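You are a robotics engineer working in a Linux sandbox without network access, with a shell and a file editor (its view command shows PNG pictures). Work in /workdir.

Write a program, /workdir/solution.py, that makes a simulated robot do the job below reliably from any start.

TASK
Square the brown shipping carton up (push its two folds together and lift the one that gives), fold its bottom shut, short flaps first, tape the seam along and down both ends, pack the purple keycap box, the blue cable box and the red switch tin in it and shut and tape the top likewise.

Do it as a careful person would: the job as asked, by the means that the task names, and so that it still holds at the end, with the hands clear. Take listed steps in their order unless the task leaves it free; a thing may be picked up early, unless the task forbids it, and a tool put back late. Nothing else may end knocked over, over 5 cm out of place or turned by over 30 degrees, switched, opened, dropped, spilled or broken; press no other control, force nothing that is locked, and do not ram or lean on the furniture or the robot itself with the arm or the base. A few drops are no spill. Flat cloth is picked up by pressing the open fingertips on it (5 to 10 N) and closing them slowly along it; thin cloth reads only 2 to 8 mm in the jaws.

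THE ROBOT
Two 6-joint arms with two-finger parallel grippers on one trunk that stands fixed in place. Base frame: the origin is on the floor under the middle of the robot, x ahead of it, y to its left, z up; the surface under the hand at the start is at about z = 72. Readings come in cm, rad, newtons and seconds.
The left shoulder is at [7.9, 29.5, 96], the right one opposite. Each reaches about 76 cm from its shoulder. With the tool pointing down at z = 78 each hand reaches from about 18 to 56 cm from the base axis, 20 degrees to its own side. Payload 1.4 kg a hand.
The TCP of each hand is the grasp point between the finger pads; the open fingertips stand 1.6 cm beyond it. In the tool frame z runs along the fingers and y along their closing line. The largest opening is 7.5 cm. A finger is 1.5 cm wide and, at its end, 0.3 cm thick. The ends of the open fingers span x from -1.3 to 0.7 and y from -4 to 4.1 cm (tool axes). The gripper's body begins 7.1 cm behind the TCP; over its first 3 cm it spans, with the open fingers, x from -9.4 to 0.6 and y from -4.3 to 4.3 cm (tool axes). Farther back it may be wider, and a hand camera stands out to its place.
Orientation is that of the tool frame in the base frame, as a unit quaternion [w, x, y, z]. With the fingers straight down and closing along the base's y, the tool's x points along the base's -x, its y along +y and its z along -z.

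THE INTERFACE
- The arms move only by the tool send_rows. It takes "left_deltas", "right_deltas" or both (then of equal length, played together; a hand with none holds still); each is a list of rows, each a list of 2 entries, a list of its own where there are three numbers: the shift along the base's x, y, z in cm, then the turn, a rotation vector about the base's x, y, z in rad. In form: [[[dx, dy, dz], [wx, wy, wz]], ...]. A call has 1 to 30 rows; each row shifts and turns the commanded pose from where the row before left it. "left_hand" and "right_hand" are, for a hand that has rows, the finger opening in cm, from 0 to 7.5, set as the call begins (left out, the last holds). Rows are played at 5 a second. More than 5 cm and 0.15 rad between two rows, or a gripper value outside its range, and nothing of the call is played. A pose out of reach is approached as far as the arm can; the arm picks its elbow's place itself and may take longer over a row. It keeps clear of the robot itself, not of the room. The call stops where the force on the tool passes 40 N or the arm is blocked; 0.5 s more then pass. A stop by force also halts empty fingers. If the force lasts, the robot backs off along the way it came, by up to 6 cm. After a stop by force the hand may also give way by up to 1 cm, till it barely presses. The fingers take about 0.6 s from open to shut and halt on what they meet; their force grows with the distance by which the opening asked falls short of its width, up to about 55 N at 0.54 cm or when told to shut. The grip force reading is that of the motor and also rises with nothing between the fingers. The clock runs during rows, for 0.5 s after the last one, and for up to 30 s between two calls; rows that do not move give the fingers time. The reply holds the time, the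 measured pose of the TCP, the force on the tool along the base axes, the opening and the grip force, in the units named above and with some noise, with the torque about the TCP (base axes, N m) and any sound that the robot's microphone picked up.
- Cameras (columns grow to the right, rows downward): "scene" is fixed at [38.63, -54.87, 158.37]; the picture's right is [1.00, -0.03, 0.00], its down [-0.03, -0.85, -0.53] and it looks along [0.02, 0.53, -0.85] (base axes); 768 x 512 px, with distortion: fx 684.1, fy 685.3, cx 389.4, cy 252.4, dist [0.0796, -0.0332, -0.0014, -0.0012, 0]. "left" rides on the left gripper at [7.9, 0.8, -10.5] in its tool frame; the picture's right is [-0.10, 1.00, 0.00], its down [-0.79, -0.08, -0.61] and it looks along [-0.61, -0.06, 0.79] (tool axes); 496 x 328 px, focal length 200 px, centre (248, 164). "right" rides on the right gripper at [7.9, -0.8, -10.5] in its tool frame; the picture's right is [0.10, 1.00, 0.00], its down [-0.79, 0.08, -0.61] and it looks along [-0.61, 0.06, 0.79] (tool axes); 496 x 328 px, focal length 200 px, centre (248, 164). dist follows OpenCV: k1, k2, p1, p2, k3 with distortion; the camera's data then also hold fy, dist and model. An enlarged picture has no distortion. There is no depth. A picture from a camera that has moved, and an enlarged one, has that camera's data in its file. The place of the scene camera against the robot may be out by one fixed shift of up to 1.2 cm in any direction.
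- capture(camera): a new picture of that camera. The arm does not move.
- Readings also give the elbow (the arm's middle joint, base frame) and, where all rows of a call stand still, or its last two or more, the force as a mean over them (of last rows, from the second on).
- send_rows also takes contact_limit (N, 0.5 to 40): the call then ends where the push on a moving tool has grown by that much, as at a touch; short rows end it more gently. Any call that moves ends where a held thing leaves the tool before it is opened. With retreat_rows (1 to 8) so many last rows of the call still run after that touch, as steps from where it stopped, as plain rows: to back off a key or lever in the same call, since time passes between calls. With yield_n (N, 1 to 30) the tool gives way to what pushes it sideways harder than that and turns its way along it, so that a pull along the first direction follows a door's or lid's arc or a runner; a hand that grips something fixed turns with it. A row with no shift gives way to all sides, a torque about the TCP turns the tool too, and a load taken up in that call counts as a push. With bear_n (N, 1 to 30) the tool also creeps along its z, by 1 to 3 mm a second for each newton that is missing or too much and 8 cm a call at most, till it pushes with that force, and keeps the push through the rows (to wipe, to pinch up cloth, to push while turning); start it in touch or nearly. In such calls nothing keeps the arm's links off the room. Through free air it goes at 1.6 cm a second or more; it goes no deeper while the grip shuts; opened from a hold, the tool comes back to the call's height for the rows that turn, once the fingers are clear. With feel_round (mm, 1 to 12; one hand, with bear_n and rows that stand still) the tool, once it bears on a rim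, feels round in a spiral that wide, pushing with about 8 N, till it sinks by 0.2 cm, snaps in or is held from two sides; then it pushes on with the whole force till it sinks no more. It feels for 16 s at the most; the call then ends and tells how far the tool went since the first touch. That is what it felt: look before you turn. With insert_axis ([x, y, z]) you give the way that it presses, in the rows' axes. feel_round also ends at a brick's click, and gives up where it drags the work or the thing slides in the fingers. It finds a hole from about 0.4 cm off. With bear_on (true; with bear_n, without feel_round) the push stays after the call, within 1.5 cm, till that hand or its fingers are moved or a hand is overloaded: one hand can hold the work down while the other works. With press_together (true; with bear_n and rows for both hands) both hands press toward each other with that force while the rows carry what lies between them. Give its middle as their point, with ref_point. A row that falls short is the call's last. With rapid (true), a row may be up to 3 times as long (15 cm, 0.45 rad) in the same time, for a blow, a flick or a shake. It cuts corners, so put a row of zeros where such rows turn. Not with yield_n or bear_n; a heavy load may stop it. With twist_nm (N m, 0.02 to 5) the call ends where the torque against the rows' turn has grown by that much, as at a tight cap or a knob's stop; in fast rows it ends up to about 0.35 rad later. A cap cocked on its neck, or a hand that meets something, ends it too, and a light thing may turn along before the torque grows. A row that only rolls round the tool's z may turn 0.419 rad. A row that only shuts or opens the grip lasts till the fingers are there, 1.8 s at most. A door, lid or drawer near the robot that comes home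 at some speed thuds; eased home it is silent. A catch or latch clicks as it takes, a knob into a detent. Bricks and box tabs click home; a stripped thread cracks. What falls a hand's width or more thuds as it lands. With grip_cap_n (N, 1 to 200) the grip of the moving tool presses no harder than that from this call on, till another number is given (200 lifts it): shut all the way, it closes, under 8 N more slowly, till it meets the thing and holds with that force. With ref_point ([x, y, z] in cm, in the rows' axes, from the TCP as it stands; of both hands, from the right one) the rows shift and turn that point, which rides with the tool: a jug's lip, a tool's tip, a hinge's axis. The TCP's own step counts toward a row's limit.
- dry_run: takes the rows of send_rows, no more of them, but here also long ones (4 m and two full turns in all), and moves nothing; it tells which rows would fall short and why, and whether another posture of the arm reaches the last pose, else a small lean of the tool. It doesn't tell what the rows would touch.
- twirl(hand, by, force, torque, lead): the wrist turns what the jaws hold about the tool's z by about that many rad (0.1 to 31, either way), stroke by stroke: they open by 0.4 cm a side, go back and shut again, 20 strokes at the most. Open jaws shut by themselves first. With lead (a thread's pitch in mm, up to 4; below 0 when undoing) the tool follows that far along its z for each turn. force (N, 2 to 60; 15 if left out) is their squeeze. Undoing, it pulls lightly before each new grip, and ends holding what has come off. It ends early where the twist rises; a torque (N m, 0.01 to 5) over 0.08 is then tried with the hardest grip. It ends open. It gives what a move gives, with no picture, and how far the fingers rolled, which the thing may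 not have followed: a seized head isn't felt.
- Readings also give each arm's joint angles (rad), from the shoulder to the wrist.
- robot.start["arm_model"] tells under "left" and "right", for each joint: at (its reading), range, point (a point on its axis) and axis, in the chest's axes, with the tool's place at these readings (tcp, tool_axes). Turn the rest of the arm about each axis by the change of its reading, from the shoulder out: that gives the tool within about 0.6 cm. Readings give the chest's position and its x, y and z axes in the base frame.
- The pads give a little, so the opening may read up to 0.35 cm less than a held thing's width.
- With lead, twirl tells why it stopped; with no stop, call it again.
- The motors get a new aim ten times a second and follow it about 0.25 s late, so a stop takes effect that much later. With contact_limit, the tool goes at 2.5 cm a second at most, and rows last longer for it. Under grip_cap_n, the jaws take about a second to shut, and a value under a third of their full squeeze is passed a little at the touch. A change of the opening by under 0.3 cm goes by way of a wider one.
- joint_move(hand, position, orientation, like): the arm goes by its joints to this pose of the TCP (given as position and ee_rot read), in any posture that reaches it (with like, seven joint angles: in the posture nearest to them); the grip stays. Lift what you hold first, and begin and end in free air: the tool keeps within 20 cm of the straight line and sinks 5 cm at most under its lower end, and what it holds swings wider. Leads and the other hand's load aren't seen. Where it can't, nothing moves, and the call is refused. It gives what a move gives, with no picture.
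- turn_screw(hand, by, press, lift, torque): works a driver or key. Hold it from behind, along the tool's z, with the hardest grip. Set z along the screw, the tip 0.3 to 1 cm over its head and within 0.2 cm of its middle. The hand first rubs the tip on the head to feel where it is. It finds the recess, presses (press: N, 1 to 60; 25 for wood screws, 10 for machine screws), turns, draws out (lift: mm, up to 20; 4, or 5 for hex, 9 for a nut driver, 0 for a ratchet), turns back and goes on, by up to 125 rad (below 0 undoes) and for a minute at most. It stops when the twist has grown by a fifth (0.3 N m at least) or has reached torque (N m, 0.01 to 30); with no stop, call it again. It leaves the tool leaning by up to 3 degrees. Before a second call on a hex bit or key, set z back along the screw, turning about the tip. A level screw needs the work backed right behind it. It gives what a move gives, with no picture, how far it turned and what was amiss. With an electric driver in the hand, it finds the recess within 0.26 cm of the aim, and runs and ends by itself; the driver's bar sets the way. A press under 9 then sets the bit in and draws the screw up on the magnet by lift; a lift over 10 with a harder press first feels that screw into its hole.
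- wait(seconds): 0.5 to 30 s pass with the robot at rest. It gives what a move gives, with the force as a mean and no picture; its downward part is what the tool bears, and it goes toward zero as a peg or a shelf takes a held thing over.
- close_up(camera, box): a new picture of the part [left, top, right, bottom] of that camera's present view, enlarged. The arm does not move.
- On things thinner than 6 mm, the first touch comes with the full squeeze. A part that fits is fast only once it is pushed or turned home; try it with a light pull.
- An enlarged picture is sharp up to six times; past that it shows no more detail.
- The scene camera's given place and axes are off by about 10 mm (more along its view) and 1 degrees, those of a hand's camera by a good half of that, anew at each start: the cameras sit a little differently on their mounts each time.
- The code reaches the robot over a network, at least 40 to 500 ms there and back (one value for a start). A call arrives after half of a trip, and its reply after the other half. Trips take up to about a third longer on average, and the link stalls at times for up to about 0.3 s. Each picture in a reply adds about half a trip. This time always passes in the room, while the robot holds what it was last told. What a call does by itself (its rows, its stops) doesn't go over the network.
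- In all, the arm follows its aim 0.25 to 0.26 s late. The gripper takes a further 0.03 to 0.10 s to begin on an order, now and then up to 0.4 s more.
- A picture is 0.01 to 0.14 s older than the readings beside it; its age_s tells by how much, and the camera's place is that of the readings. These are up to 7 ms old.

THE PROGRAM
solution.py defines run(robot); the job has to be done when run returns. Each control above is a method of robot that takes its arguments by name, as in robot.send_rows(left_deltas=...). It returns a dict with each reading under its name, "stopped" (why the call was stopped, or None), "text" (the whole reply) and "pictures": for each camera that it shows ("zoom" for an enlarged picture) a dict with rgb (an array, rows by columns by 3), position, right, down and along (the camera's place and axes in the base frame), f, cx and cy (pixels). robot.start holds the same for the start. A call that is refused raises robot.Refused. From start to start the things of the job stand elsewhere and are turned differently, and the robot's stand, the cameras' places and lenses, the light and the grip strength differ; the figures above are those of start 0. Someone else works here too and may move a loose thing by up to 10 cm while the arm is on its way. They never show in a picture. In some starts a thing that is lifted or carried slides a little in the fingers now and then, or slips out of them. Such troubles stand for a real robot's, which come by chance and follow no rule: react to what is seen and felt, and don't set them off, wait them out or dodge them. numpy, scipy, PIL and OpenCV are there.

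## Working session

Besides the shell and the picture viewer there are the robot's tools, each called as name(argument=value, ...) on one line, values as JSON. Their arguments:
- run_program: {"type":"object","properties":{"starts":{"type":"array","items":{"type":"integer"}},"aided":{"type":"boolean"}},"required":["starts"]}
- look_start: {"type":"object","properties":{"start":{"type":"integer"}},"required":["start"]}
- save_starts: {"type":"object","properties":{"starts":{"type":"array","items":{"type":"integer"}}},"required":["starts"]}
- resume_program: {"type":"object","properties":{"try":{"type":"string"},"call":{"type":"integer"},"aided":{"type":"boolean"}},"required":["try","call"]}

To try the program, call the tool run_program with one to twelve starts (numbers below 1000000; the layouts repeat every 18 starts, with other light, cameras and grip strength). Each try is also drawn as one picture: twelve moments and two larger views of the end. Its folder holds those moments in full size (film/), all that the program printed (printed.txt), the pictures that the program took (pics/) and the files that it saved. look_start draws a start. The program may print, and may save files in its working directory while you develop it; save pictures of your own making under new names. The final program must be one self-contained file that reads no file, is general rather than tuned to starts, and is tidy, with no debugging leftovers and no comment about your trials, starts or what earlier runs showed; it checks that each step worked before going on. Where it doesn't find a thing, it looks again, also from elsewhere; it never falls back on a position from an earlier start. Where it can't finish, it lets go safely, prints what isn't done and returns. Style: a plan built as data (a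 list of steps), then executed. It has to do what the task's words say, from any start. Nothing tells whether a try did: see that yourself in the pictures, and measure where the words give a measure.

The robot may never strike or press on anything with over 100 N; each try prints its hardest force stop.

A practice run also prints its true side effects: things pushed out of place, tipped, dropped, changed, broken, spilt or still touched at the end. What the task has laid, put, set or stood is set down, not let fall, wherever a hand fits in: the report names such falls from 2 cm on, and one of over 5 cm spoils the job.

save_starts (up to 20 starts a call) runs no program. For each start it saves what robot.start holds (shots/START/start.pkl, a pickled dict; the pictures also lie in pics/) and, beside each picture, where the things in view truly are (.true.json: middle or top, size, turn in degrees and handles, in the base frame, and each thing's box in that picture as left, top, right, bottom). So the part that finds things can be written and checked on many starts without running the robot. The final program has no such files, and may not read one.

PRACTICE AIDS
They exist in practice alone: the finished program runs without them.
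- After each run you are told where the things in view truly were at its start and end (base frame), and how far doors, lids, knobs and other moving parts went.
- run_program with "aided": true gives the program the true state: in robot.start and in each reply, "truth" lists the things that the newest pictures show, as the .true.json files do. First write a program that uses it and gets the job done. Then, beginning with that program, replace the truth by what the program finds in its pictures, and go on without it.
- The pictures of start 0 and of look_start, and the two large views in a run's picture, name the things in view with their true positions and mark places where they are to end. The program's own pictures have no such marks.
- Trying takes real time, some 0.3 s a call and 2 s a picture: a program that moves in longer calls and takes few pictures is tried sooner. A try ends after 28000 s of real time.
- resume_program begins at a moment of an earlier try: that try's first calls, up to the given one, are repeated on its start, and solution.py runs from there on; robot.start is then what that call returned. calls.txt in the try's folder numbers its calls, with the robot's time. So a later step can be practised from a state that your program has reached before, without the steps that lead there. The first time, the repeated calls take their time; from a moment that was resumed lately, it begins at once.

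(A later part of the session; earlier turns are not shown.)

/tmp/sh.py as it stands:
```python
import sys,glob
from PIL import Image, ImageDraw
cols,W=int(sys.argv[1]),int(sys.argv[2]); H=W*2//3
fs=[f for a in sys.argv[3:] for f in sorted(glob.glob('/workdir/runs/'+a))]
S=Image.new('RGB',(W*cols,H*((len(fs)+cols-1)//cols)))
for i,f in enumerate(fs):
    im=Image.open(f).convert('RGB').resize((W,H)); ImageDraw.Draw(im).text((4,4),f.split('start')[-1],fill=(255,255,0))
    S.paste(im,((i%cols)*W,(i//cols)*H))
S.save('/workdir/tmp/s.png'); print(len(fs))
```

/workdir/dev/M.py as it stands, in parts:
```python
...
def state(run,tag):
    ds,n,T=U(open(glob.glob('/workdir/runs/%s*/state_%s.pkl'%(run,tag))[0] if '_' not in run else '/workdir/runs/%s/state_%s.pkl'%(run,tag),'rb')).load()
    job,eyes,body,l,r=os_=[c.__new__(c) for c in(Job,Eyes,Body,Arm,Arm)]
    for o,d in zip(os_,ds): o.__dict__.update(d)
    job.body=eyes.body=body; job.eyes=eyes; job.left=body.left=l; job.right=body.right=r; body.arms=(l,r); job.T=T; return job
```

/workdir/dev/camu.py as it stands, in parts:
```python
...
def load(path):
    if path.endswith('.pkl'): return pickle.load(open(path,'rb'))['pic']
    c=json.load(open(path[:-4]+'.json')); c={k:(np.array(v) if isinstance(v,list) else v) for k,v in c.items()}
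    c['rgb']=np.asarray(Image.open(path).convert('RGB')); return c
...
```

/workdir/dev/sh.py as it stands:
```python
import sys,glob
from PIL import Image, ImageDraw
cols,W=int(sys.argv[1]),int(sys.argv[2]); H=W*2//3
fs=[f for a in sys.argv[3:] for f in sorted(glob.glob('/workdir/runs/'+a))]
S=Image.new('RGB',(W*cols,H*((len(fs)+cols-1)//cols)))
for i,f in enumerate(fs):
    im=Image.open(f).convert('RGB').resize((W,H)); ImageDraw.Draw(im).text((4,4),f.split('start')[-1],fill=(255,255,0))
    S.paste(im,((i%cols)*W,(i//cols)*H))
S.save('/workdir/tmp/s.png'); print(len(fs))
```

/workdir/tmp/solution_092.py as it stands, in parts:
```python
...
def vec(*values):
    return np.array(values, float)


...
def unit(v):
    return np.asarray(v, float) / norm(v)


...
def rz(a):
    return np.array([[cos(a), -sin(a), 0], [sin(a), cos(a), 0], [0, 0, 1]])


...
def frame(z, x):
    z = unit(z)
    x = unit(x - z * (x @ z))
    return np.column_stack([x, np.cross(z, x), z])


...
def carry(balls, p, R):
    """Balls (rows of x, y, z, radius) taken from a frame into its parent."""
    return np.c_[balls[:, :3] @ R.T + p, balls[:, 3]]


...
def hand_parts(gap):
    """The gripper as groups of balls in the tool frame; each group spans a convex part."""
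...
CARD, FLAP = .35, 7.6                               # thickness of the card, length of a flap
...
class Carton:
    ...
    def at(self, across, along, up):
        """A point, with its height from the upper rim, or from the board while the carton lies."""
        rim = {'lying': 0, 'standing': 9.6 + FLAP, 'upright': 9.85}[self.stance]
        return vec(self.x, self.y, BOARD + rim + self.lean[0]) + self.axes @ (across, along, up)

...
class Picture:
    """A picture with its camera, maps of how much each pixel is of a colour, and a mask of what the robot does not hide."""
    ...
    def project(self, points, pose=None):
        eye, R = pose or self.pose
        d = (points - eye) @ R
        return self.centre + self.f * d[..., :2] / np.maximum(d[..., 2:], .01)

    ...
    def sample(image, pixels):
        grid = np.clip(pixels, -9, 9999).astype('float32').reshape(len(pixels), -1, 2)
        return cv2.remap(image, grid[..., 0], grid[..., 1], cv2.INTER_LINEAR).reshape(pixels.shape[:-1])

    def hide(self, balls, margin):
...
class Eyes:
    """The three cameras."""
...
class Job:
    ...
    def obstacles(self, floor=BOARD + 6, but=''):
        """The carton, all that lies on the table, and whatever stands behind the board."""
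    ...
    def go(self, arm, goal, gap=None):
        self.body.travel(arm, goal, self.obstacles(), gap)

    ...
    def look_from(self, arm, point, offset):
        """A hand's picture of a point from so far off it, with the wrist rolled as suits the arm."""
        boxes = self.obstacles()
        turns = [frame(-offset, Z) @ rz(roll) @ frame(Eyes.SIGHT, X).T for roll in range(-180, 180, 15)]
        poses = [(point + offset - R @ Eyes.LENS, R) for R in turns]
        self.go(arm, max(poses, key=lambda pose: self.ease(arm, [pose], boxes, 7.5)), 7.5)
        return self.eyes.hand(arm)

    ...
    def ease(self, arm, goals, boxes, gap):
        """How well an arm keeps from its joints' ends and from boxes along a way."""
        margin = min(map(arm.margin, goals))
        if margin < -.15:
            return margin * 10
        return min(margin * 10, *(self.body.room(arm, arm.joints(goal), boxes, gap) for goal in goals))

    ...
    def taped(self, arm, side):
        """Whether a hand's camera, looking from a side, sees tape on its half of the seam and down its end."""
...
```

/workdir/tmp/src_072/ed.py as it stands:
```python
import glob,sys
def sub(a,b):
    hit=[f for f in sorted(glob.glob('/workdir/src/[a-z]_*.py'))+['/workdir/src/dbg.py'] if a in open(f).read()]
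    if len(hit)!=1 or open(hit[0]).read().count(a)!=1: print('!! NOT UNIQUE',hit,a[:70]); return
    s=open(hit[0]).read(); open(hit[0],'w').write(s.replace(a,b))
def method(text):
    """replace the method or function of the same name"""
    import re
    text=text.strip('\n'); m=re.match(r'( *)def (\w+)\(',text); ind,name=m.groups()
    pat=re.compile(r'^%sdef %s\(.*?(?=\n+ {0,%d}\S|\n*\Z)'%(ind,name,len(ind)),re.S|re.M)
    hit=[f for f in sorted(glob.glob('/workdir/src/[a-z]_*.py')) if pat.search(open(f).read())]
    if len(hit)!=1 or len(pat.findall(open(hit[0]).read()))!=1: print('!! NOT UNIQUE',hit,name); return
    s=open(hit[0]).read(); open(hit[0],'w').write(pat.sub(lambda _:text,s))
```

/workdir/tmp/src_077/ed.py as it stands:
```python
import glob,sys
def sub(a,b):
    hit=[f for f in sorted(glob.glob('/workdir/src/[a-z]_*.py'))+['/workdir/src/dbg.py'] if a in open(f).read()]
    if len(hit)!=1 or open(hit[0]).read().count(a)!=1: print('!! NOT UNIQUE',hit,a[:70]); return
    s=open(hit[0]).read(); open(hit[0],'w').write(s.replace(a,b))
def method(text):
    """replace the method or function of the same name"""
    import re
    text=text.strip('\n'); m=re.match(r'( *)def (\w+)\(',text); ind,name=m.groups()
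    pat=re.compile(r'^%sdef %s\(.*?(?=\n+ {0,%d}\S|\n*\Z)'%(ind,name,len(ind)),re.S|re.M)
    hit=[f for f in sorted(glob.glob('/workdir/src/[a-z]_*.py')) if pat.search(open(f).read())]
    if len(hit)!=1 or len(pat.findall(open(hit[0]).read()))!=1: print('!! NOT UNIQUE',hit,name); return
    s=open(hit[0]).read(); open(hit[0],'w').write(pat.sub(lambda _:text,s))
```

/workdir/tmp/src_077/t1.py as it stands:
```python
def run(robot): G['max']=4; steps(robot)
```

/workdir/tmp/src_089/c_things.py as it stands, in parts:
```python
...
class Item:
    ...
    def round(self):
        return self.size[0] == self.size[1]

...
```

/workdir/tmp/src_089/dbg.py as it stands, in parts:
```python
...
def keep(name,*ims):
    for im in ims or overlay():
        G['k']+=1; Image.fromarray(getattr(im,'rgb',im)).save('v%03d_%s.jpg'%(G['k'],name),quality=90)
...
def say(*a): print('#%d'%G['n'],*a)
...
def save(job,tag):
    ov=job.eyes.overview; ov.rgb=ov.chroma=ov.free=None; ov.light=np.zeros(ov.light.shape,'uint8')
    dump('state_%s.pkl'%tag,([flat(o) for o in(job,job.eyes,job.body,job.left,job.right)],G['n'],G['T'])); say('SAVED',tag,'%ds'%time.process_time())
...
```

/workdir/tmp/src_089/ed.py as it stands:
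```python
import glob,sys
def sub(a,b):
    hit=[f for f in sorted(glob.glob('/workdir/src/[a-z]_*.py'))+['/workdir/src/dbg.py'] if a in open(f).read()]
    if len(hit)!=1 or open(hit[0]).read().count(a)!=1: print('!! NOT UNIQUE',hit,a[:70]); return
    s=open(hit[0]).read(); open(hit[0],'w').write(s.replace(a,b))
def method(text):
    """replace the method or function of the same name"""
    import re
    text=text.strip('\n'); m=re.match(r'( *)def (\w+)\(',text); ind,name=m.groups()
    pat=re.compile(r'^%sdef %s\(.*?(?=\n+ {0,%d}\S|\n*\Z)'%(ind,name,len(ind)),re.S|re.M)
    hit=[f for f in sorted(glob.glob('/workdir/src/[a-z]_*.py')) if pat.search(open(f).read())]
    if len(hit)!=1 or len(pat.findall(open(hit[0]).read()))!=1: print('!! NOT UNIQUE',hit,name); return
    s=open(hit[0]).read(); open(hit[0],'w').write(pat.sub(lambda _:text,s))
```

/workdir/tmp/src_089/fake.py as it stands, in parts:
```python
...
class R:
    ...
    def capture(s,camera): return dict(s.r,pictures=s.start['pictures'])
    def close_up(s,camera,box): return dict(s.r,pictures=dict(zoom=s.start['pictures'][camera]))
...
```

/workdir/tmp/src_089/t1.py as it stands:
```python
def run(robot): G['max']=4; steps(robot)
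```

View /workdir/tmp/s.png

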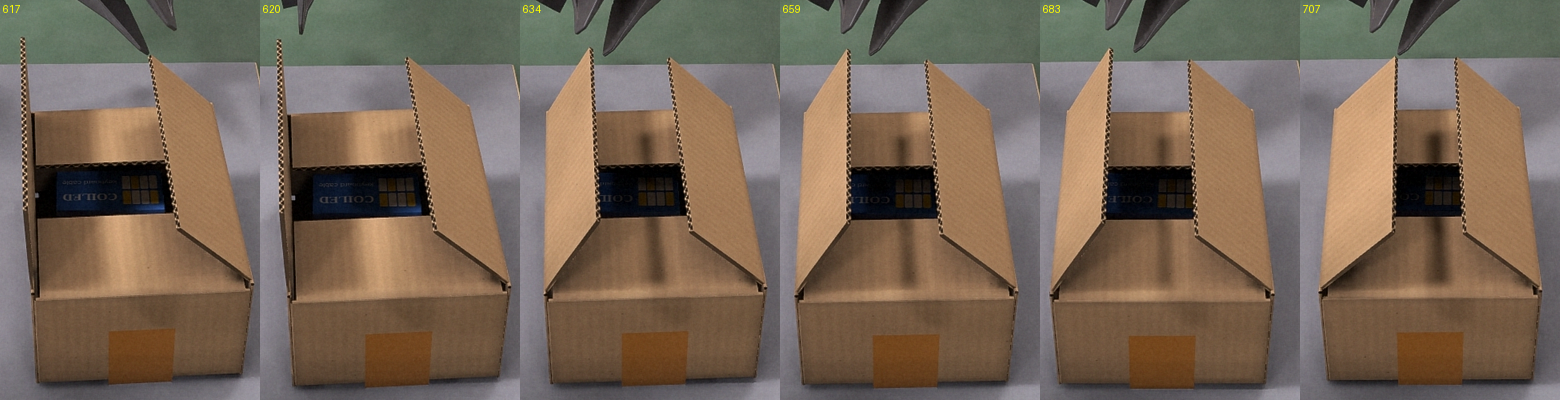

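```bash
cd /workdir && awk '/def on_flap/{f=1} f{print} /return/{if(f)exit}' src/j_flaps.py; python3 - <<'E'
import json,numpy as np,glob,os
for n in (621,635,648,660,672,684,696,708):
    j=json.load(open('runs/092_start127/pics/%d_left.json'%n)); print(n,*[np.round(j[k],2) for k in('position','along','right')])
print()
for d in sorted(glob.glob('runs/092_*')):
    for f in sorted(glob.glob(d+'/pics/*_left.json')):
        j=json.load(open(f))
        if np.dot(j['along'],json.load(open('runs/092_start127/pics/708_left.json'))['along'])>.97 and j['position'][2]<94: print(f[13:],*[np.round(j[k],2) for k in('position','along','right')])
E
awk '/    def aim/{f=1} f{print} /return/{if(f)exit}' src/b_arms.py; awk '/    def play/{f=1} f{print} /def settle|def move/{if(f)exit}' src/b_arms.py
```

```text
    def on_flap(self, i, angle, reach, shift, R, press=0):
        """Fingertips on a flap at an angle (None: as it stands), so far from its hinge and shifted along that.

        R is the hand's orientation on the upright flap.
        """
        middle, axis, _ = self.carton.hinge(i)
        fold = spin(axis * (self.carton.flaps[i] if angle is None else angle))
        return tip(middle + fold @ Z * reach + shift, fold @ R, -Z * press)
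621 [37.04 19.07 82.97] [-0.07 -0.89  0.46] [ 0.99 -0.02  0.1 ]
635 [37.26 18.41 83.27] [ 0.29 -0.88  0.37] [ 0.76 -0.02 -0.65]
648 [37.53 18.52 82.96] [ 0.14 -0.89  0.43] [ 0.92 -0.04 -0.38]
660 [38.   18.52 83.31] [ 0.27 -0.89  0.37] [ 0.77 -0.03 -0.64]
672 [37.77 18.47 83.  ] [ 0.12 -0.9   0.43] [ 0.92 -0.06 -0.38]
684 [38.32 18.34 83.47] [ 0.25 -0.9   0.37] [ 0.77 -0.05 -0.64]
696 [37.74 18.3  82.99] [ 0.1  -0.9   0.43] [ 0.92 -0.08 -0.38]
708 [38.38 18.25 83.28] [ 0.23 -0.9   0.36] [ 0.76 -0.06 -0.65]

t124/pics/322_left.json [38.28 19.54 90.09] [ 0.27 -0.89  0.37] [ 0.76 -0.04 -0.65]
t124/pics/326_left.json [38.23 19.54 90.11] [ 0.27 -0.89  0.37] [ 0.76 -0.04 -0.65]
t124/pics/633_left.json [40.1  18.96 82.95] [ 0.24 -0.9   0.36] [ 0.75 -0.06 -0.65]
t124/pics/637_left.json [40.1  18.96 82.95] [ 0.24 -0.9   0.36] [ 0.76 -0.06 -0.65]
t125/pics/292_left.json [50.17 18.12 89.88] [ 0.03 -0.89  0.45] [0.99 0.07 0.08]
t125/pics/331_left.json [35.69 17.13 89.63] [ 0.33 -0.86  0.38] [ 0.79  0.03 -0.61]
t125/pics/334_left.json [35.68 17.13 89.63] [ 0.33 -0.86  0.38] [ 0.79  0.03 -0.61]
t125/pics/637_left.json [37.42 18.14 82.55] [ 0.29 -0.88  0.37] [ 0.79 -0.01 -0.62]
t125/pics/640_left.json [37.38 18.15 82.55] [ 0.29 -0.88  0.37] [ 0.79 -0.01 -0.62]
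t126/pics/297_left.json [49.73 18.05 90.06] [ 0.06 -0.9   0.43] [0.99 0.1  0.08]
t126/pics/322_left.json [35.27 17.17 90.42] [ 0.02 -0.9   0.44] [0.99 0.09 0.14]
t126/pics/336_left.json [34.65 16.91 89.6 ] [ 0.37 -0.86  0.36] [ 0.77  0.07 -0.63]
t126/pics/342_left.json [34.61 16.94 89.6 ] [ 0.37 -0.86  0.35] [ 0.77  0.07 -0.63]
t126/pics/613_left.json [51.3  18.21 82.74] [ 0.   -0.9   0.43] [1.   0.05 0.09]
t126/pics/649_left.json [36.59 17.27 81.9 ] [ 0.31 -0.89  0.34] [ 0.77  0.02 -0.63]
t126/pics/655_left.json [36.68 17.29 81.95] [ 0.31 -0.89  0.35] [ 0.78  0.02 -0.63]
t127/pics/278_left.json [50.72 19.67 90.38] [ 0.02 -0.89  0.46] [1.   0.05 0.05]
t127/pics/317_left.json [36.59 19.05 90.57] [ 0.31 -0.87  0.37] [ 0.77  0.01 -0.63]
t127/pics/324_left.json [36.59 19.05 90.56] [ 0.31 -0.87  0.37] [ 0.77  0.01 -0.63]
t127/pics/635_left.json [37.26 18.41 83.27] [ 0.29 -0.88  0.37] [ 0.76 -0.02 -0.65]
t127/pics/648_left.json [37.53 18.52 82.96] [ 0.14 -0.89  0.43] [ 0.92 -0.04 -0.38]
t127/pics/660_left.json [38.   18.52 83.31] [ 0.27 -0.89  0.37] [ 0.77 -0.03 -0.64]
t127/pics/672_left.json [37.77 18.47 83.  ] [ 0.12 -0.9   0.43] [ 0.92 -0.06 -0.38]
t127/pics/684_left.json [38.32 18.34 83.47] [ 0.25 -0.9   0.37] [ 0.77 -0.05 -0.64]
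t127/pics/696_left.json [37.74 18.3  82.99] [ 0.1  -0.9   0.43] [ 0.92 -0.08 -0.38]
t127/pics/708_left.json [38.38 18.25 83.28] [ 0.23 -0.9   0.36] [ 0.76 -0.06 -0.65]
t127/pics/715_left.json [38.36 18.27 83.26] [ 0.23 -0.9   0.36] [ 0.76 -0.06 -0.65]
t128/pics/330_left.json [36.63 18.33 91.07] [ 0.3  -0.86  0.41] [ 0.8  -0.01 -0.6 ]
t128/pics/334_left.json [36.64 18.34 91.05] [ 0.3  -0.86  0.41] [ 0.8  -0.01 -0.6 ]
t128/pics/739_left.json [36.66 16.78 83.31] [ 0.31 -0.86  0.4 ] [ 0.78 -0.   -0.62]
t128/pics/743_left.json [36.67 16.78 83.31] [ 0.31 -0.86  0.4 ] [ 0.79 -0.   -0.62]
t129/pics/317_left.json [36.21 17.37 91.27] [ 0.27 -0.87  0.41] [ 0.82 -0.01 -0.57]
t129/pics/321_left.json [36.18 17.39 91.25] [ 0.27 -0.87  0.41] [ 0.82 -0.01 -0.57]
t129/pics/777_left.json [35.   17.42 83.64] [ 0.28 -0.87  0.4 ] [ 0.82 -0.   -0.57]
t129/pics/780_left.json [34.98 17.43 83.61] [ 0.27 -0.87  0.41] [ 0.82 -0.01 -0.57]
t130/pics/300_left.json [36.29 18.48 89.92] [ 0.29 -0.88  0.36] [ 0.76 -0.01 -0.65]
t130/pics/303_left.json [36.3  18.48 89.92] [ 0.29 -0.88  0.36] [ 0.76 -0.01 -0.65]
t130/pics/619_left.json [36.9  17.6  82.57] [ 0.28 -0.89  0.36] [ 0.76 -0.03 -0.65]
t130/pics/622_left.json [36.92 17.6  82.59] [ 0.28 -0.89  0.36] [ 0.76 -0.03 -0.65]
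t131/pics/1019_left.json [33.62 16.41 82.77] [ 0.33 -0.86  0.39] [ 0.81  0.05 -0.59]
t131/pics/1023_left.json [33.61 16.41 82.77] [ 0.33 -0.86  0.39] [ 0.81  0.05 -0.59]
t131/pics/283_left.json [49.27 18.54 90.92] [ 0.02 -0.9   0.44] [0.98 0.1  0.15]
t131/pics/308_left.json [33.74 17.2  91.66] [ 0.02 -0.88  0.47] [0.97 0.13 0.21]
t131/pics/322_left.json [33.67 16.45 90.41] [ 0.36 -0.84  0.4 ] [ 0.81  0.07 -0.58]
t131/pics/326_left.json [33.66 16.46 90.41] [ 0.36 -0.84  0.4 ] [ 0.81  0.07 -0.58]
t132/pics/283_left.json [49.19 17.89 90.38] [ 0.04 -0.89  0.45] [0.99 0.09 0.1 ]
t132/pics/320_left.json [34.5  16.88 89.98] [ 0.35 -0.86  0.38] [ 0.8   0.06 -0.6 ]
t132/pics/323_left.json [34.49 16.89 89.98] [ 0.35 -0.86  0.38] [ 0.8   0.06 -0.6 ]
t132/pics/694_left.json [50.16 19.08 83.05] [ 0.03 -0.9   0.44] [0.99 0.08 0.1 ]
t132/pics/729_left.json [35.21 17.74 82.19] [ 0.33 -0.87  0.37] [ 0.8   0.04 -0.6 ]
t132/pics/732_left.json [35.2  17.74 82.18] [ 0.33 -0.87  0.37] [ 0.8   0.04 -0.6 ]
t133/pics/282_left.json [49.87 18.04 90.08] [ 0.03 -0.9   0.44] [0.99 0.07 0.09]
t133/pics/320_left.json [34.79 16.53 90.12] [ 0.36 -0.86  0.36] [ 0.77  0.06 -0.63]
t133/pics/324_left.json [34.78 16.55 90.1 ] [ 0.36 -0.86  0.36] [ 0.77  0.06 -0.63]
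t133/pics/641_left.json [35.51 17.88 82.64] [ 0.32 -0.88  0.35] [ 0.77  0.03 -0.64]
t133/pics/645_left.json [35.48 17.9  82.63] [ 0.32 -0.88  0.35] [ 0.77  0.03 -0.64]
t134/pics/282_left.json [49.75 18.25 90.16] [ 0.04 -0.89  0.46] [1.   0.07 0.04]
t134/pics/306_left.json [34.84 17.81 90.45] [ 0.01 -0.89  0.46] [0.99 0.08 0.12]
t134/pics/320_left.json [34.32 17.55 90.59] [ 0.36 -0.85  0.38] [ 0.76  0.03 -0.64]
t134/pics/323_left.json [34.3  17.56 90.58] [ 0.35 -0.85  0.38] [ 0.76  0.03 -0.64]
t134/pics/630_left.json [36.66 18.35 83.07] [ 0.29 -0.88  0.37] [ 0.76 -0.03 -0.65]
t134/pics/633_left.json [36.62 18.37 83.07] [ 0.29 -0.88  0.37] [ 0.76 -0.03 -0.65]
t135/pics/300_left.json [46.98 16.73 89.85] [ 0.12 -0.89  0.45] [0.99 0.16 0.05]
t135/pics/325_left.json [32.11 14.57 90.52] [ 0.09 -0.89  0.45] [0.98 0.17 0.13]
t135/pics/339_left.json [31.61 14.17 89.98] [ 0.44 -0.82  0.36] [ 0.74  0.11 -0.66]
t135/pics/343_left.json [31.58 14.21 89.96] [ 0.44 -0.83  0.36] [ 0.74  0.11 -0.66]
t135/pics/657_left.json [49.9  17.38 82.44] [ 0.02 -0.89  0.45] [1.   0.06 0.08]
t135/pics/694_left.json [34.12 16.53 82.36] [ 0.34 -0.87  0.36] [ 0.75  0.02 -0.66]
t135/pics/698_left.json [34.11 16.54 82.37] [ 0.34 -0.87  0.36] [ 0.75  0.02 -0.66]
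    def aim(self, pose, push):
        """The command that brings the soft joints to a pose against friction, load and the wanted push."""
        q = self.joints(pose)
        self.slip = np.clip(self.slip + (q - self.q) / .004, -1, 1)
        self.q, self.want, self.push = q, pose, push
        lead = self.slip * self.friction + self.bias + self.jacobian(q).T @ (push + self.weight(pose[1])) / STIFFNESS
        return self.chain(np.clip(q + lead, LOW, HIGH))[2]
    def play(self, paths, grips=None, **options):
        """Send lists of commanded poses, one list for each moving arm."""
        rows = {arm: [arm.command] for arm in paths}
        for poses in zip(*paths.values()):
            last = [rows[arm][-1] for arm in paths]
            n = 1 + int(max(max(norm(b[0] - a[0]) / 4.8, norm(rotvec(b[1] @ a[1].T)) / .145)
                            for a, b in zip(last, poses)))
            for arm, a, b in zip(paths, last, poses):
                rows[arm] += [between(a, b, (i + 1) / n) for i in range(n)]
        options.update({arm.name + '_hand': float(gap) for arm, gap in (grips or {}).items()})
        for arm, poses in rows.items():
            options[arm.name + '_deltas'] = [[(b[0] - a[0]).tolist(), rotvec(b[1] @ a[1].T).tolist()]
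                                             for a, b in zip(poses, poses[1:31])]
        gaps = {arm: arm.gap for arm in self.arms}
        reply = self.call('send_rows', **options)
        text, stopped = reply['text'], reply['stopped']
        ended = re.search(r'(?:stopped in|as far as the arm can:) rows? (\d+)', text)
        done = int(ended.group(1)) if ended else 30
        if stopped:                                 # a stop also resets the command of a hand that holds still
            rows = {arm: rows.get(arm, [arm.command] * max(map(len, rows.values()))) for arm in self.arms}
        for arm, poses in rows.items():
            arm.command = arm.chain(arm.read)[2] if stopped else poses[min(done, len(poses) - 1)]
            if arm.name + ' hand out of reach' in text:
                arm.command = between(poses[done - 1], arm.command, .3)
                self.reset(arm)
        emptied = [arm for arm in self.arms if f'({arm.name} hand): the held thing left' in text]
        let_go = emptied and not any(arm.load for arm in emptied)
        short = any(float(cm) > 1 or float(rad) > .1 for cm, rad in re.findall(r'short by ([\d.]+) cm and ([\d.]+) rad', text))
        if short or stopped and not let_go:
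            for arm in rows:
                arm.sync()
                if arm in emptied and arm.gap < gaps[arm] - .3:
                    arm.load = None
            raise (Blocked if 'blocked' in text else Trouble)(stopped or 'a move fell short')
        rest = {arm: poses[done + 1:] for arm, poses in rows.items()}
        if any(rest.values()):
            self.play(rest)

    def reset(self, arm):
        """Bring an arm's commanded pose back to its measured one."""
        p, R = arm.chain(arm.read)[2]
        with suppress(self.robot.Refused):
            self.call('joint_move', hand=arm.name, position=p.tolist(),
                      orientation=np.roll(Rotation.from_matrix(R).as_quat(), 1).tolist())
            arm.command = p, R

    def move(self, goals, grips=None, step=3., turn=6.5, hold=1, **options):
```

```bash
cd /workdir && python3 dev/sh.py 4 380 '092_start125/pics/668_left.png' '092_start125/pics/73[18]_left.png' '092_start125/pics/744_right.png' '092_start129/pics/348_left.png' '092_start129/pics/358_right.png' '092_start129/pics/385_zoom.png' '092_start129/pics/470_zoom.png'; ls runs/092_start125/pics | grep png | awk -F_ '$1>676 && $1<860' | tr '\n' ' ' | sed 's/.png//g'
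```

```text
8
677_right 729_zoom 731_left 736_zoom 738_left 740_zoom 741_zoom 743_zoom 744_right 754_zoom 755_left 764_right 815_zoom 817_left 821_right 825_zoom 827_zoom 828_right 840_zoom 841_right 
```

View /workdir/tmp/s.png

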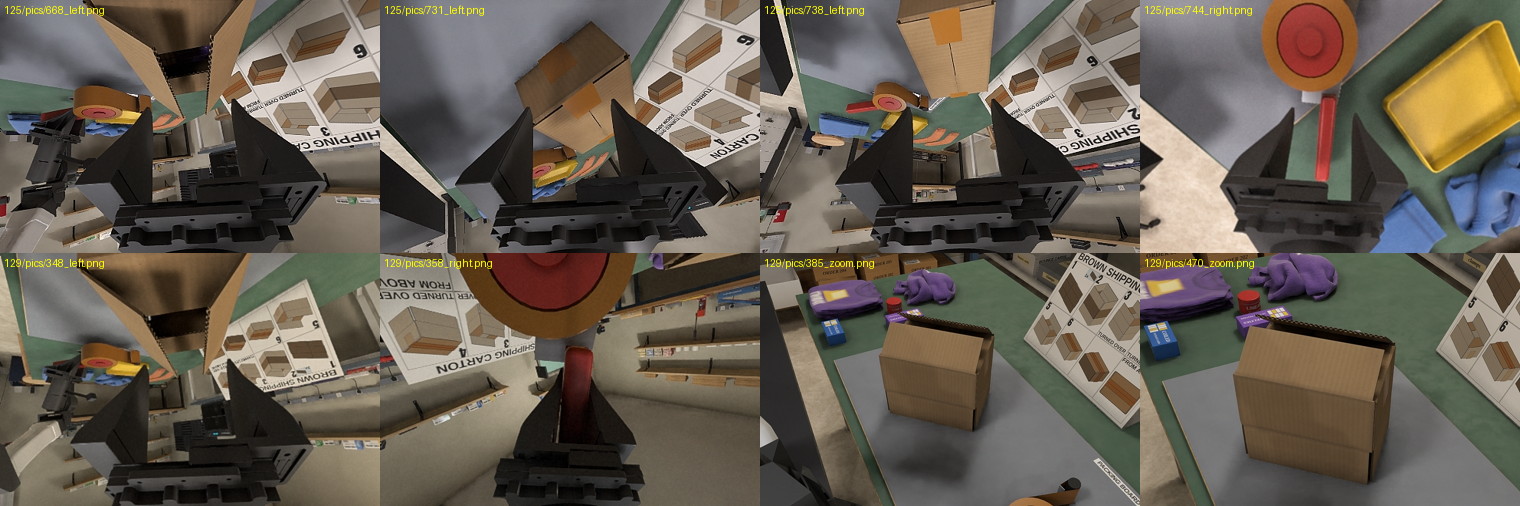

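```bash
cd /workdir && awk '{d=$2-p;p=$2} $1>=315&&$1<=445{printf "%s:%.1f%s ",$1,d,substr($4,1,2)}' runs/092_start129/calls.txt | sed 's/se / /g'; cat > solution.py <<'E'
import numpy as np


def run(robot):
    print(robot.start['text'][:900])
    seen = {}
    for reply in (robot.close_up(camera='scene', box=[270, 120, 570, 320]), robot.capture(camera='left'), robot.capture(camera='right')):
        truth = reply.get('truth')
        with open('truth.txt', 'a') as f:
            f.write(repr(truth) + '\n')
E
```

```text
315:0.0ca 316:2.0 317:1.7 318:1.4 319:1.3 320:1.4 321:1.2 322:1.1 323:1.6 324:1.6 325:1.1 326:1.2 327:1.5 328:3.0 329:3.9 330:1.8 331:2.9 332:7.1 333:4.4 334:1.0 335:2.1 336:1.1 337:1.8 338:1.7 339:6.6 340:4.6 341:0.0cl 342:6.1 343:0.1ca 344:6.1 345:0.3cl 346:4.4 347:0.0ca 348:0.1cl 349:0.4cl 350:5.2 351:0.1cl 352:0.1ca 353:1.2 354:1.2 355:1.5 356:2.2 357:1.6 358:0.9 359:6.3 360:0.0cl 361:0.1ca 362:1.1 363:1.0 364:1.7 365:1.6 366:1.4 367:0.9 368:7.0 369:1.0 370:0.0ca 371:2.0 372:1.6 373:1.3 374:1.4 375:1.4 376:1.2 377:1.2 378:1.4 379:1.7 380:0.9 381:1.6 382:1.2 383:1.3 384:1.4 385:1.4 386:1.4 387:1.3 388:3.0 389:2.8 390:1.2 391:0.9 392:1.8 393:3.0 394:3.8 395:3.9 396:1.4 397:1.2 398:1.1 399:1.2 400:1.2 401:1.2 402:1.3 403:1.4 404:1.5 405:1.4 406:1.4 407:1.3 408:1.4 409:3.0 410:4.6 411:3.1 412:7.3 413:3.6 414:0.9 415:2.2 416:1.0 417:1.8 418:1.8 419:4.2 420:4.5 421:0.0cl 422:5.2 423:0.0ca 424:5.3 425:1.0 426:0.9 427:0.1cl 428:6.1 429:0.0ca 430:6.1 431:0.3cl 432:0.3cl 433:4.5 434:0.1cl 435:0.1ca 436:1.4 437:1.1 438:1.6 439:1.0 440:2.3 441:1.4 442:1.0 443:6.2 444:0.1cl 445:0.1ca 
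```

```bash
cd /workdir && head -c 500 solution.py
```

```text
import numpy as np


def run(robot):
    print(robot.start['text'][:900])
    seen = {}
    for reply in (robot.close_up(camera='scene', box=[270, 120, 570, 320]), robot.capture(camera='left'), robot.capture(camera='right')):
        truth = reply.get('truth')
        with open('truth.txt', 'a') as f:
            f.write(repr(truth) + '\n')
```

resume_program(try="092_start127", call=576, aided=true)

```text
start 127: the program ran to its end; ended at 1081 s after 3 calls; force stops 0; side effects: order carton back top is still touched; order carton front top is still touched; picture: runs/093_start127/film.png
truly, at the start (base frame, cm): brown shipping carton middle [32.3, -9.1, 73.1], turned -92.0 degrees; purple keycap box middle [34.6, 15.6, 74.4], turned 166.0 degrees; brown shipping carton inside top [28.1, -8.9, 80.7], turned -92.0 degrees; blue cable box middle [49.7, 6.5, 74.7], turned -175.0 degrees; red switch tin middle [48.9, 23.9, 74.7], turned 150.0 degrees; brown shipping carton left wall middle [32.4, -6.1, 73.7], turned to 2.0 degrees (shut 90.0, open 0.0); brown shipping carton left bottom flap middle [24.2, -5.8, 73.7], turned to 0.0 degrees (shut 90.0, open 0.0); brown shipping carton front bottom flap middle [23.7, -8.8, 73.1], turned to 0.0 degrees (shut 90.0, open 0.0); packing board middle [37.0, -15.3, 72.4], turned -92.0 degrees; brown shipping carton back wall middle [31.7, -24.1, 74.0], turned to 178.0 degrees (shut 90.0, open 0.0); brown shipping carton left top flap middle [40.6, -6.4, 73.7], turned to 0.0 degrees (shut 90.0, open 0.0); brown shipping carton front top flap middle [40.9, -9.4, 73.1], turned to 0.0 degrees (shut 90.0, open 0.0); brown shipping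 carton back bottom flap middle [23.1, -23.7, 74.0], turned to 0.0 degrees (shut 90.0, open 0.0); brown shipping carton back top flap middle [40.4, -24.4, 74.0], turned to 0.0 degrees (shut 90.0, open 0.0); brown shipping carton right wall middle [31.6, -27.1, 73.3], turned to 2.0 degrees (shut 90.0, open 0.0); brown shipping carton right bottom flap middle [23.4, -26.8, 73.3], turned to -0.0 degrees (shut 90.0, open 0.0)
truly, at the end (base frame, cm): brown shipping carton middle [53.5, -9.2, 78.4], turned -89.0 degrees; blue cable box middle [44.1, -3.0, 77.1], turned 178.0 degrees; brown shipping carton left top flap middle [46.6, -2.1, 83.8], turned to 87.2 degrees (shut 90.0, open 0.0); brown shipping carton back top flap middle [42.5, -8.8, 87.4], turned to 53.4 degrees (shut 90.0, open 0.0); brown shipping carton left wall middle [45.8, 1.4, 79.0], turned to 89.9 degrees (shut 90.0, open 0.0); brown shipping carton front top flap middle [52.1, -8.8, 86.2], turned to 45.3 degrees (shut 90.0, open 0.0); brown shipping carton back wall middle [38.4, -9.2, 81.0], turned to 90.1 degrees (shut 90.0, open 0.0); brown shipping carton left bottom flap middle [45.1, -2.7, 74.9], turned to 89.7 degrees (shut 90.0, open 0.0); brown shipping carton right top flap middle [46.8, -15.8, 84.7], turned to 87.3 degrees (shut 90.0, open 0.0); brown shipping carton back bottom flap middle [41.3, -9.6, 75.6], turned to 89.7 degrees (shut 90.0, open 0.0); brown shipping carton right wall middle [46.0, -19.9, 80.4], turned to 89.9 degrees (shut 90.0, open 0.0); packing board middle [37.0, -15.3, 72.4], turned -92.0 degrees; carton leaflet middle [77.0, -11.7, 85.3], turned -82.0 degrees
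truly, parts that move: brown shipping carton left wall turns from 90 (shut) to 0 (open) degrees: 2 at the start, 2 to 133.4 on the way, 89.9 at the end; brown shipping carton left bottom flap turns from 90 (shut) to 0 (open) degrees: 0 at the start, -3.4 to 125.2 on the way, 89.7 at the end; brown shipping carton front bottom flap turns from 90 (shut) to 0 (open) degrees: 0 at the start, -3 to 90.3 on the way, 89.8 at the end; brown shipping carton back wall turns from 90 (shut) to 0 (open) degrees: 178 at the start, 46.6 to 178 on the way, 90.1 at the end; brown shipping carton left top flap turns from 90 (shut) to 0 (open) degrees: 0 at the start, -0.7 to 126.2 on the way, 87.2 at the end; brown shipping carton front top flap turns from 90 (shut) to 0 (open) degrees: 0 at the start, -0.7 to 78.7 on the way, 45.3 at the end; brown shipping carton back bottom flap turns from 90 (shut) to 0 (open) degrees: 0 at the start, -1.5 to 90.3 on the way, 89.7 at the end; brown shipping carton back top flap turns from 90 (shut) to 0 (open) degrees: 0 at the start, -2.4 to 53.4 on the way, 53.4 at the end
clock: 1080.2
left_position: [44.48, -0.3, 88.22]
left_ee_rot: [-0.096, -0.214, -0.675, 0.7]
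left_wrist_force: [-0.8, 2.6, 10.6]
left_mean force: [-1.21, 2.72, 10.17]
left_ft_torque: [0.59, -1.0, 0.13]
left_finger_gap: 0.27
left_grasp_force: 56.7
left_joint angles: [0.312, 1.012, 0.0, 1.696, -1.122, 0.141, 1.112]
left_elbow: [29.2, 22.49, 109.99]
right_position: [18.67, -55.28, 109.59]
right_ee_rot: [0.257, 0.494, 0.816, -0.153]
right_wrist_force: [0.7, -0.8, 0.0]
right_mean force: [0.53, -0.26, -0.68]
right_ft_torque: [-0.08, 0.03, -0.04]
right_finger_gap: 7.47
right_grasp_force: 0.0
right_joint angles: [-1.115, -0.262, 0.0, 1.651, 1.145, 1.552, -0.019]
right_elbow: [3.91, -25.71, 121.49]
chest position: [-0.01, -0.01, 96.0]
chest axes: [[1.0, 0.0, 0.0002], [0.0, 1.0, 0.0], [-0.0002, 0.0, 1.0]]
```

```bash
cd /workdir && cp solution.py tmp/probe.py && cp tmp/solution_092.py solution.py && python3 - <<'E'
import glob
from PIL import Image
fs=sorted(glob.glob('runs/093_start127/pics/*.png')); print(fs[-4:])
S=Image.new('RGB',(1500,400))
z=[f for f in fs if 'zoom' in f][-1]; l=[f for f in fs if 'left' in f][-1]
S.paste(Image.open(z).convert('RGB').crop((150,60,650,340)).resize((714,400)),(0,0)); S.paste(Image.open(l).convert('RGB').crop((100,0,496,200)).resize((786,400)),(714,0)); S.save('tmp/s.png')
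E
```

```text
['runs/093_start127/pics/632_zoom.png', 'runs/093_start127/pics/633_left.png', 'runs/093_start127/pics/634_right.png']
```

View /workdir/tmp/s.png

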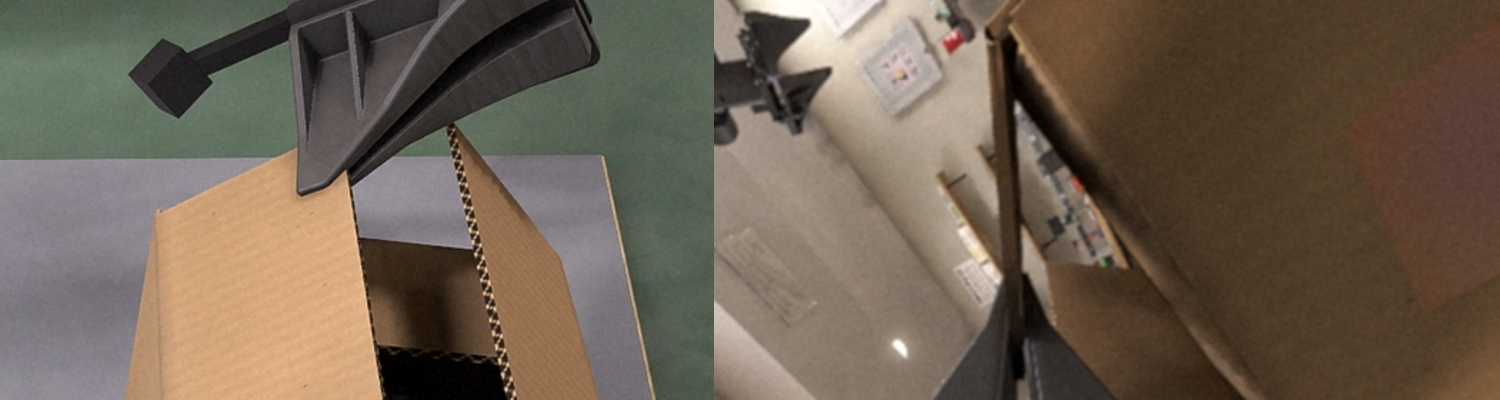

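```bash
cd /workdir && cat dev/M.py | head -40; cat src/mk.sh; awk '/    def parts/{f=1} f{print} /return/{if(f)exit}' src/b_arms.py; grep -n -E "^(LOW|HIGH|FINGER)" -A2 src/b_arms.py | cut -c1-170; awk '/    def ease/{f=1} f{print} /return/{if(f)exit}' src/e_job.py
```

```text
import runpy,json,glob,numpy as np,io,pickle
_M=runpy.run_path('/workdir/solution.py'); g=_M['run'].__globals__; globals().update({k:v for k,v in g.items() if not k.startswith('__')})
def qof(f):
    j=json.load(open(f)); s=1 if 'left' in f else -1; a=Arm('a',s)
    C=frame(vec(*j['along']),vec(*j['right'])); T=frame(vec(-.61,-.06*s,.79),vec(-.1*s,1,0)); R=C@T.T
    a.gap=7.5; return a,a.inverse(vec(*j['position'])-R@(7.9,.8*s,-10.5),R)
def state(run,tag):
    ds,n,T=U(open(glob.glob('/workdir/runs/%s*/state_%s.pkl'%(run,tag))[0] if '_' not in run else '/workdir/runs/%s/state_%s.pkl'%(run,tag),'rb')).load()
    job,eyes,body,l,r=os_=[c.__new__(c) for c in(Job,Eyes,Body,Arm,Arm)]
    for o,d in zip(os_,ds): o.__dict__.update(d)
    job.body=eyes.body=body; job.eyes=eyes; job.left=body.left=l; job.right=body.right=r; body.arms=(l,r); job.T=T; return job
#!/bin/bash
# mk.sh [-r RUNDIR TAG] test.py   (dev build)
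cd /workdir/src
B=""
if [ "$1" == "-r" ]; then f=$(ls /workdir/runs/$2/state_$3.pkl /workdir/runs/$2_*/state_$3.pkl 2>/dev/null); shift 3; B="BLOB='$(python3 -c "import zlib,base64;print(base64.b64encode(zlib.compress(open('$f','rb').read())).decode())")'"; fi
(cat [a-z]_*.py dbg.py; echo "$B"; cat "$@" tail.py) > ../solution.py
python3 -m py_compile ../solution.py; date +%T
    def parts(self, q, gap=None):
        """Hand, links and load as groups of balls."""
        points, axes, pose = self.chain(q + self.zero, self.shift)
        _, shoulder, elbow, wrist, yoke, _ = points
        ridge = elbow + unit(np.cross(wrist - elbow, axes[1])) * 6
        links = [[(*yoke, 3.8), (*(yoke + axes[4] * 6.5), 4), (*wrist, 4.5)],
                 [(*p, 3.5) for p in np.linspace(wrist, ridge, 6)],
                 [(*p, 4.5) for p in np.linspace(shoulder, elbow, 6)] + [(*ridge, 4.5)]]
        tool = hand_parts(self.gap if gap is None else gap) + ([self.load[2]] if self.load else [])
        return [carry(part, *pose) for part in tool] + [np.array(link) for link in links]
3:LOW = vec(-2.58, -1.53, .7, -1.533, -1.533, -2.055)
4:HIGH = vec(2.58, 2.05, 3.05, 1.533, 1.533, 2.055)
5-STIFFNESS = vec(80, 80, 80, 10, 10, 10)             # N m per rad
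6-MOST_LAG = .48                                      # a joint that lags by more counts as blocked
```

```bash
cd /workdir && cat > /tmp/e.py <<'E'
from ed import *
method('''    def taped(self, arm, side):
        """Whether a hand's camera, looking from a side, sees tape on its half of the seam and down its end."""
        carton = self.carton
        eye = carton.at(0, 10.5 * arm.sign, -3) + carton.axes @ unit(side) * 22
        line = [(along, CARD) for along in (1, 3, 5, 7, 9)] + [(10.5, -down) for down in (1.5, 2.5, 3.7)]
        points = np.array([[carton.at(across, along * arm.sign, up) for across in (0, -5.3, 5.3)] for along, up in line])
        contrast = np.full(len(line), np.nan)
        for middle in points[[6, 3, 0], 0]:         # a further look shows what a finger hid
            picture = self.look_from(arm, middle, eye - middle)
            pixels = picture.project(points)
            warm = picture.sample(cv2.split(picture.chroma)[0], pixels)
            warm[picture.sample(picture.free, pixels) < .9] = np.nan
            contrast = np.fmax(contrast, warm[:, 0] - np.fmin(warm[:, 1], warm[:, 2]))
            say('taped', arm.name, contrast * 10); keep('tape', picture)
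            if np.isnan(contrast).sum() < 3:
                break
        self.go(arm, arm.away)
        return (contrast > .2).sum() > 4 and not (contrast < .2).any()
''')
E
cd src && PYTHONPATH=.:$PYTHONPATH python3 /tmp/e.py && ./mk.sh t1.py; cd ..; grep -A14 "^def hand_parts" solution.py | cut -c1-150; grep -A12 "    def ease" solution.py | cut -c1-150; cat > /tmp/w.py <<'E'
import sys,glob,json,os,re; sys.path.insert(0,'dev')
from M import *
from PIL import Image
np.set_printoptions(linewidth=200,precision=2,suppress=True)
# which seam points are hidden, for each aim
for run in ('089_start240','089_start243','089_start246'):
  for tag in (12,22):
    try: job=state(run,tag)
    except Exception as e: print(run,tag,e); continue
    for y in (-16,-14,-12):
      for arm,side in((job.left,(0,1,.9)),(job.right,(-.7,-.7,.7))):
        carton=job.carton=replace(job.carton,y=y)
        eye = carton.at(0, 10.5 * arm.sign, -3) + carton.axes @ unit(side) * 22
        line = [(along, CARD) for along in (1, 3, 5, 7, 9)] + [(10.5, -down) for down in (1.5, 2.5, 3.7)]
        points = np.array([[carton.at(across, along * arm.sign, up) for across in (0, -5.3, 5.3)] for along, up in line])
        out=[]
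        for middle in (carton.at(0,10.5*arm.sign,-3),*points[[6,3,0],0]):
            offset=eye-middle; boxes=job.obstacles()
            turns = [frame(-offset, Z) @ rz(roll) @ frame(Eyes.SIGHT, X).T for roll in range(-180, 180, 15)]
            poses = [(eye - R @ Eyes.LENS, R) for R in turns]
            e=[job.ease(arm,[p],boxes,7.5) for p in poses]; k=int(np.argmax(e)); p,R=poses[k]; s=arm.sign
            pic=Picture(arm.name,dict(rgb=np.zeros((328,496,3),'uint8'),f=200,cx=248,cy=164,position=p+R@(7.9,.8*s,-10.5),along=R@vec(-.61,-.06*s,.79),right=R@vec(-.1*s,1,0)))
            for i,part in enumerate(hand_parts(7.5)):
                if i!=6: pic.hide(carry(part,p,R),.45)
            fr=pic.sample(pic.free,pic.project(points))>.9
            out.append('%4d e%.1f %s'%(k*15-180,e[k],''.join('#.'[int(v)] for v in fr[:,0]&(fr[:,1]|fr[:,2]))))
        if y!=-14: print(run[-3:],tag,y,arm.name[0],' | '.join(out))
E
python3 /tmp/w.py; cp tmp/solution_092.py solution.py
```

```text
19:35:45
def hand_parts(gap):
    """The gripper as groups of balls in the tool frame; each group spans a convex part."""
    def finger(side, *corners):
        return [(x, side * (gap / 2 + y), z, .2) for x, z, thick in corners for y in (.2, thick - .2)]
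    ends = (.5, 1.4, .4), (-.5, 1.4, .4), (.5, -.5, .7), (-2.3, -.5, .7), (.5, -2.3, 1), (-4, -2.3, 1)
    knee = (.5, -4.2, 1.8), (-3, -4.2, 1.8), (-5.8, -4.2, 1.8)
    root = (.5, -6.3, 2.6), (-3, -6.3, 2.6), (-6.3, -6.3, 2.6), (-9.6, -6.1, 2.6)
    parts = [finger(side, *knee, *rest) for side in (1, -1) for rest in (ends, root)]
    parts.append([(x, y, -8.1, 1.1) for x in (-.5, -3.2, -6, -8.7) for y in (-3.5, 0, 3.5)])
    parts.append([(-4.5, 0, z, 2.9) for z in (-11, -14)])
    parts.append([(x, 0, -12.5, .7) for x in (0, 2, 4, 6)] + [(8.9, 0, -12.3, 2)])
    return [np.array(part) for part in parts]


class Arm:
    def ease(self, arm, goals, boxes, gap):
        """How well an arm keeps from its joints' ends and from boxes along a way."""
        margin = min(map(arm.margin, goals))
        if margin < -.15:
            return margin * 10
        return min(margin * 10, *(self.body.room(arm, arm.joints(goal), boxes, gap) for goal in goals))

    def on_flap(self, i, angle, reach, shift, R, press=0):
        """Fingertips on a flap at an angle (None: as it stands), so far from its hinge and shifted along that.

        R is the hand's orientation on the upright flap.
        """
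        middle, axis, _ = self.carton.hinge(i)
240 12 -16 l  120 e5.9 #....... |  120 e6.1 #....... | -180 e7.1 ........ | -180 e8.3 ........
240 12 -16 r  165 e2.0 ........ |  165 e1.9 ........ |   60 e0.1 ........ |   90 e-2.1 ........
240 12 -12 l  120 e5.9 #....... |  120 e6.1 #....... | -180 e7.1 ........ | -180 e8.3 ........
240 12 -12 r  165 e2.6 ........ |  165 e2.7 ........ |  165 e0.6 ........ |   75 e-0.2 ........
240 22 -16 l -150 e5.7 ........ | -150 e5.7 ........ | -180 e7.1 ........ | -180 e8.2 ........
240 22 -16 r -180 e2.3 #....... | -180 e2.2 #....... | -180 e-0.3 ........ |   75 e-0.5 ........
240 22 -12 l -150 e5.7 ........ | -150 e5.7 ........ | -180 e7.1 ........ | -180 e8.2 ........
240 22 -12 r -180 e3.1 #....... | -180 e3.0 #....... | -180 e0.9 ........ |   75 e0.6 ........
243 12 -16 l   90 e5.7 ........ |   90 e5.8 ........ | -180 e6.7 ........ | -180 e7.8 ........
243 12 -16 r   45 e1.7 ........ |   45 e1.9 ........ |   60 e-0.8 ........ |   90 e-2.3 ........
243 12 -12 l   90 e5.7 ........ |   90 e5.8 ........ | -180 e6.7 ........ | -180 e7.8 ........
243 12 -12 r  165 e2.4 ........ |  165 e2.3 ........ |   60 e0.4 ........ |   75 e-1.1 ........
243 22 -16 l -165 e5.2 ........ | -150 e5.3 ........ |  165 e6.6 ........ | -180 e7.6 ........
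243 22 -16 r  165 e2.0 ........ |  165 e1.9 ........ |  165 e-0.5 ........ |   75 e-1.3 ........
243 22 -12 l -165 e5.2 ........ | -150 e5.3 ........ |  165 e6.6 ........ | -180 e7.6 ........
243 22 -12 r  165 e2.5 ........ |  165 e2.7 ........ |  165 e0.8 ........ |   75 e0.7 ........
246 12 -16 l -120 e5.9 ###..... | -120 e6.1 ##...... | -180 e7.1 ........ | -180 e8.3 ........
246 12 -16 r   45 e1.8 ........ |   45 e1.9 ........ |   60 e-1.1 ........ |   90 e-1.6 ........
246 12 -12 l -120 e5.9 ###..... | -120 e6.1 ##...... | -180 e7.1 ........ | -180 e8.3 ........
246 12 -12 r  165 e2.0 ........ |  165 e1.9 ........ |   60 e1.0 ........ |   75 e-1.3 ........
246 22 -16 l -150 e5.7 ........ | -150 e5.7 ........ | -180 e7.1 ........ | -180 e8.2 ........
246 22 -16 r  165 e1.7 ........ |  165 e1.6 ........ |  165 e-0.7 ........ |   75 e-1.0 ........
246 22 -12 l -150 e5.7 ........ | -150 e5.7 ........ | -180 e7.1 ........ | -180 e8.2 ........
246 22 -12 r  165 e2.6 ........ |  165 e2.7 ........ |  165 e0.5 ........ |   75 e0.8 ........
```

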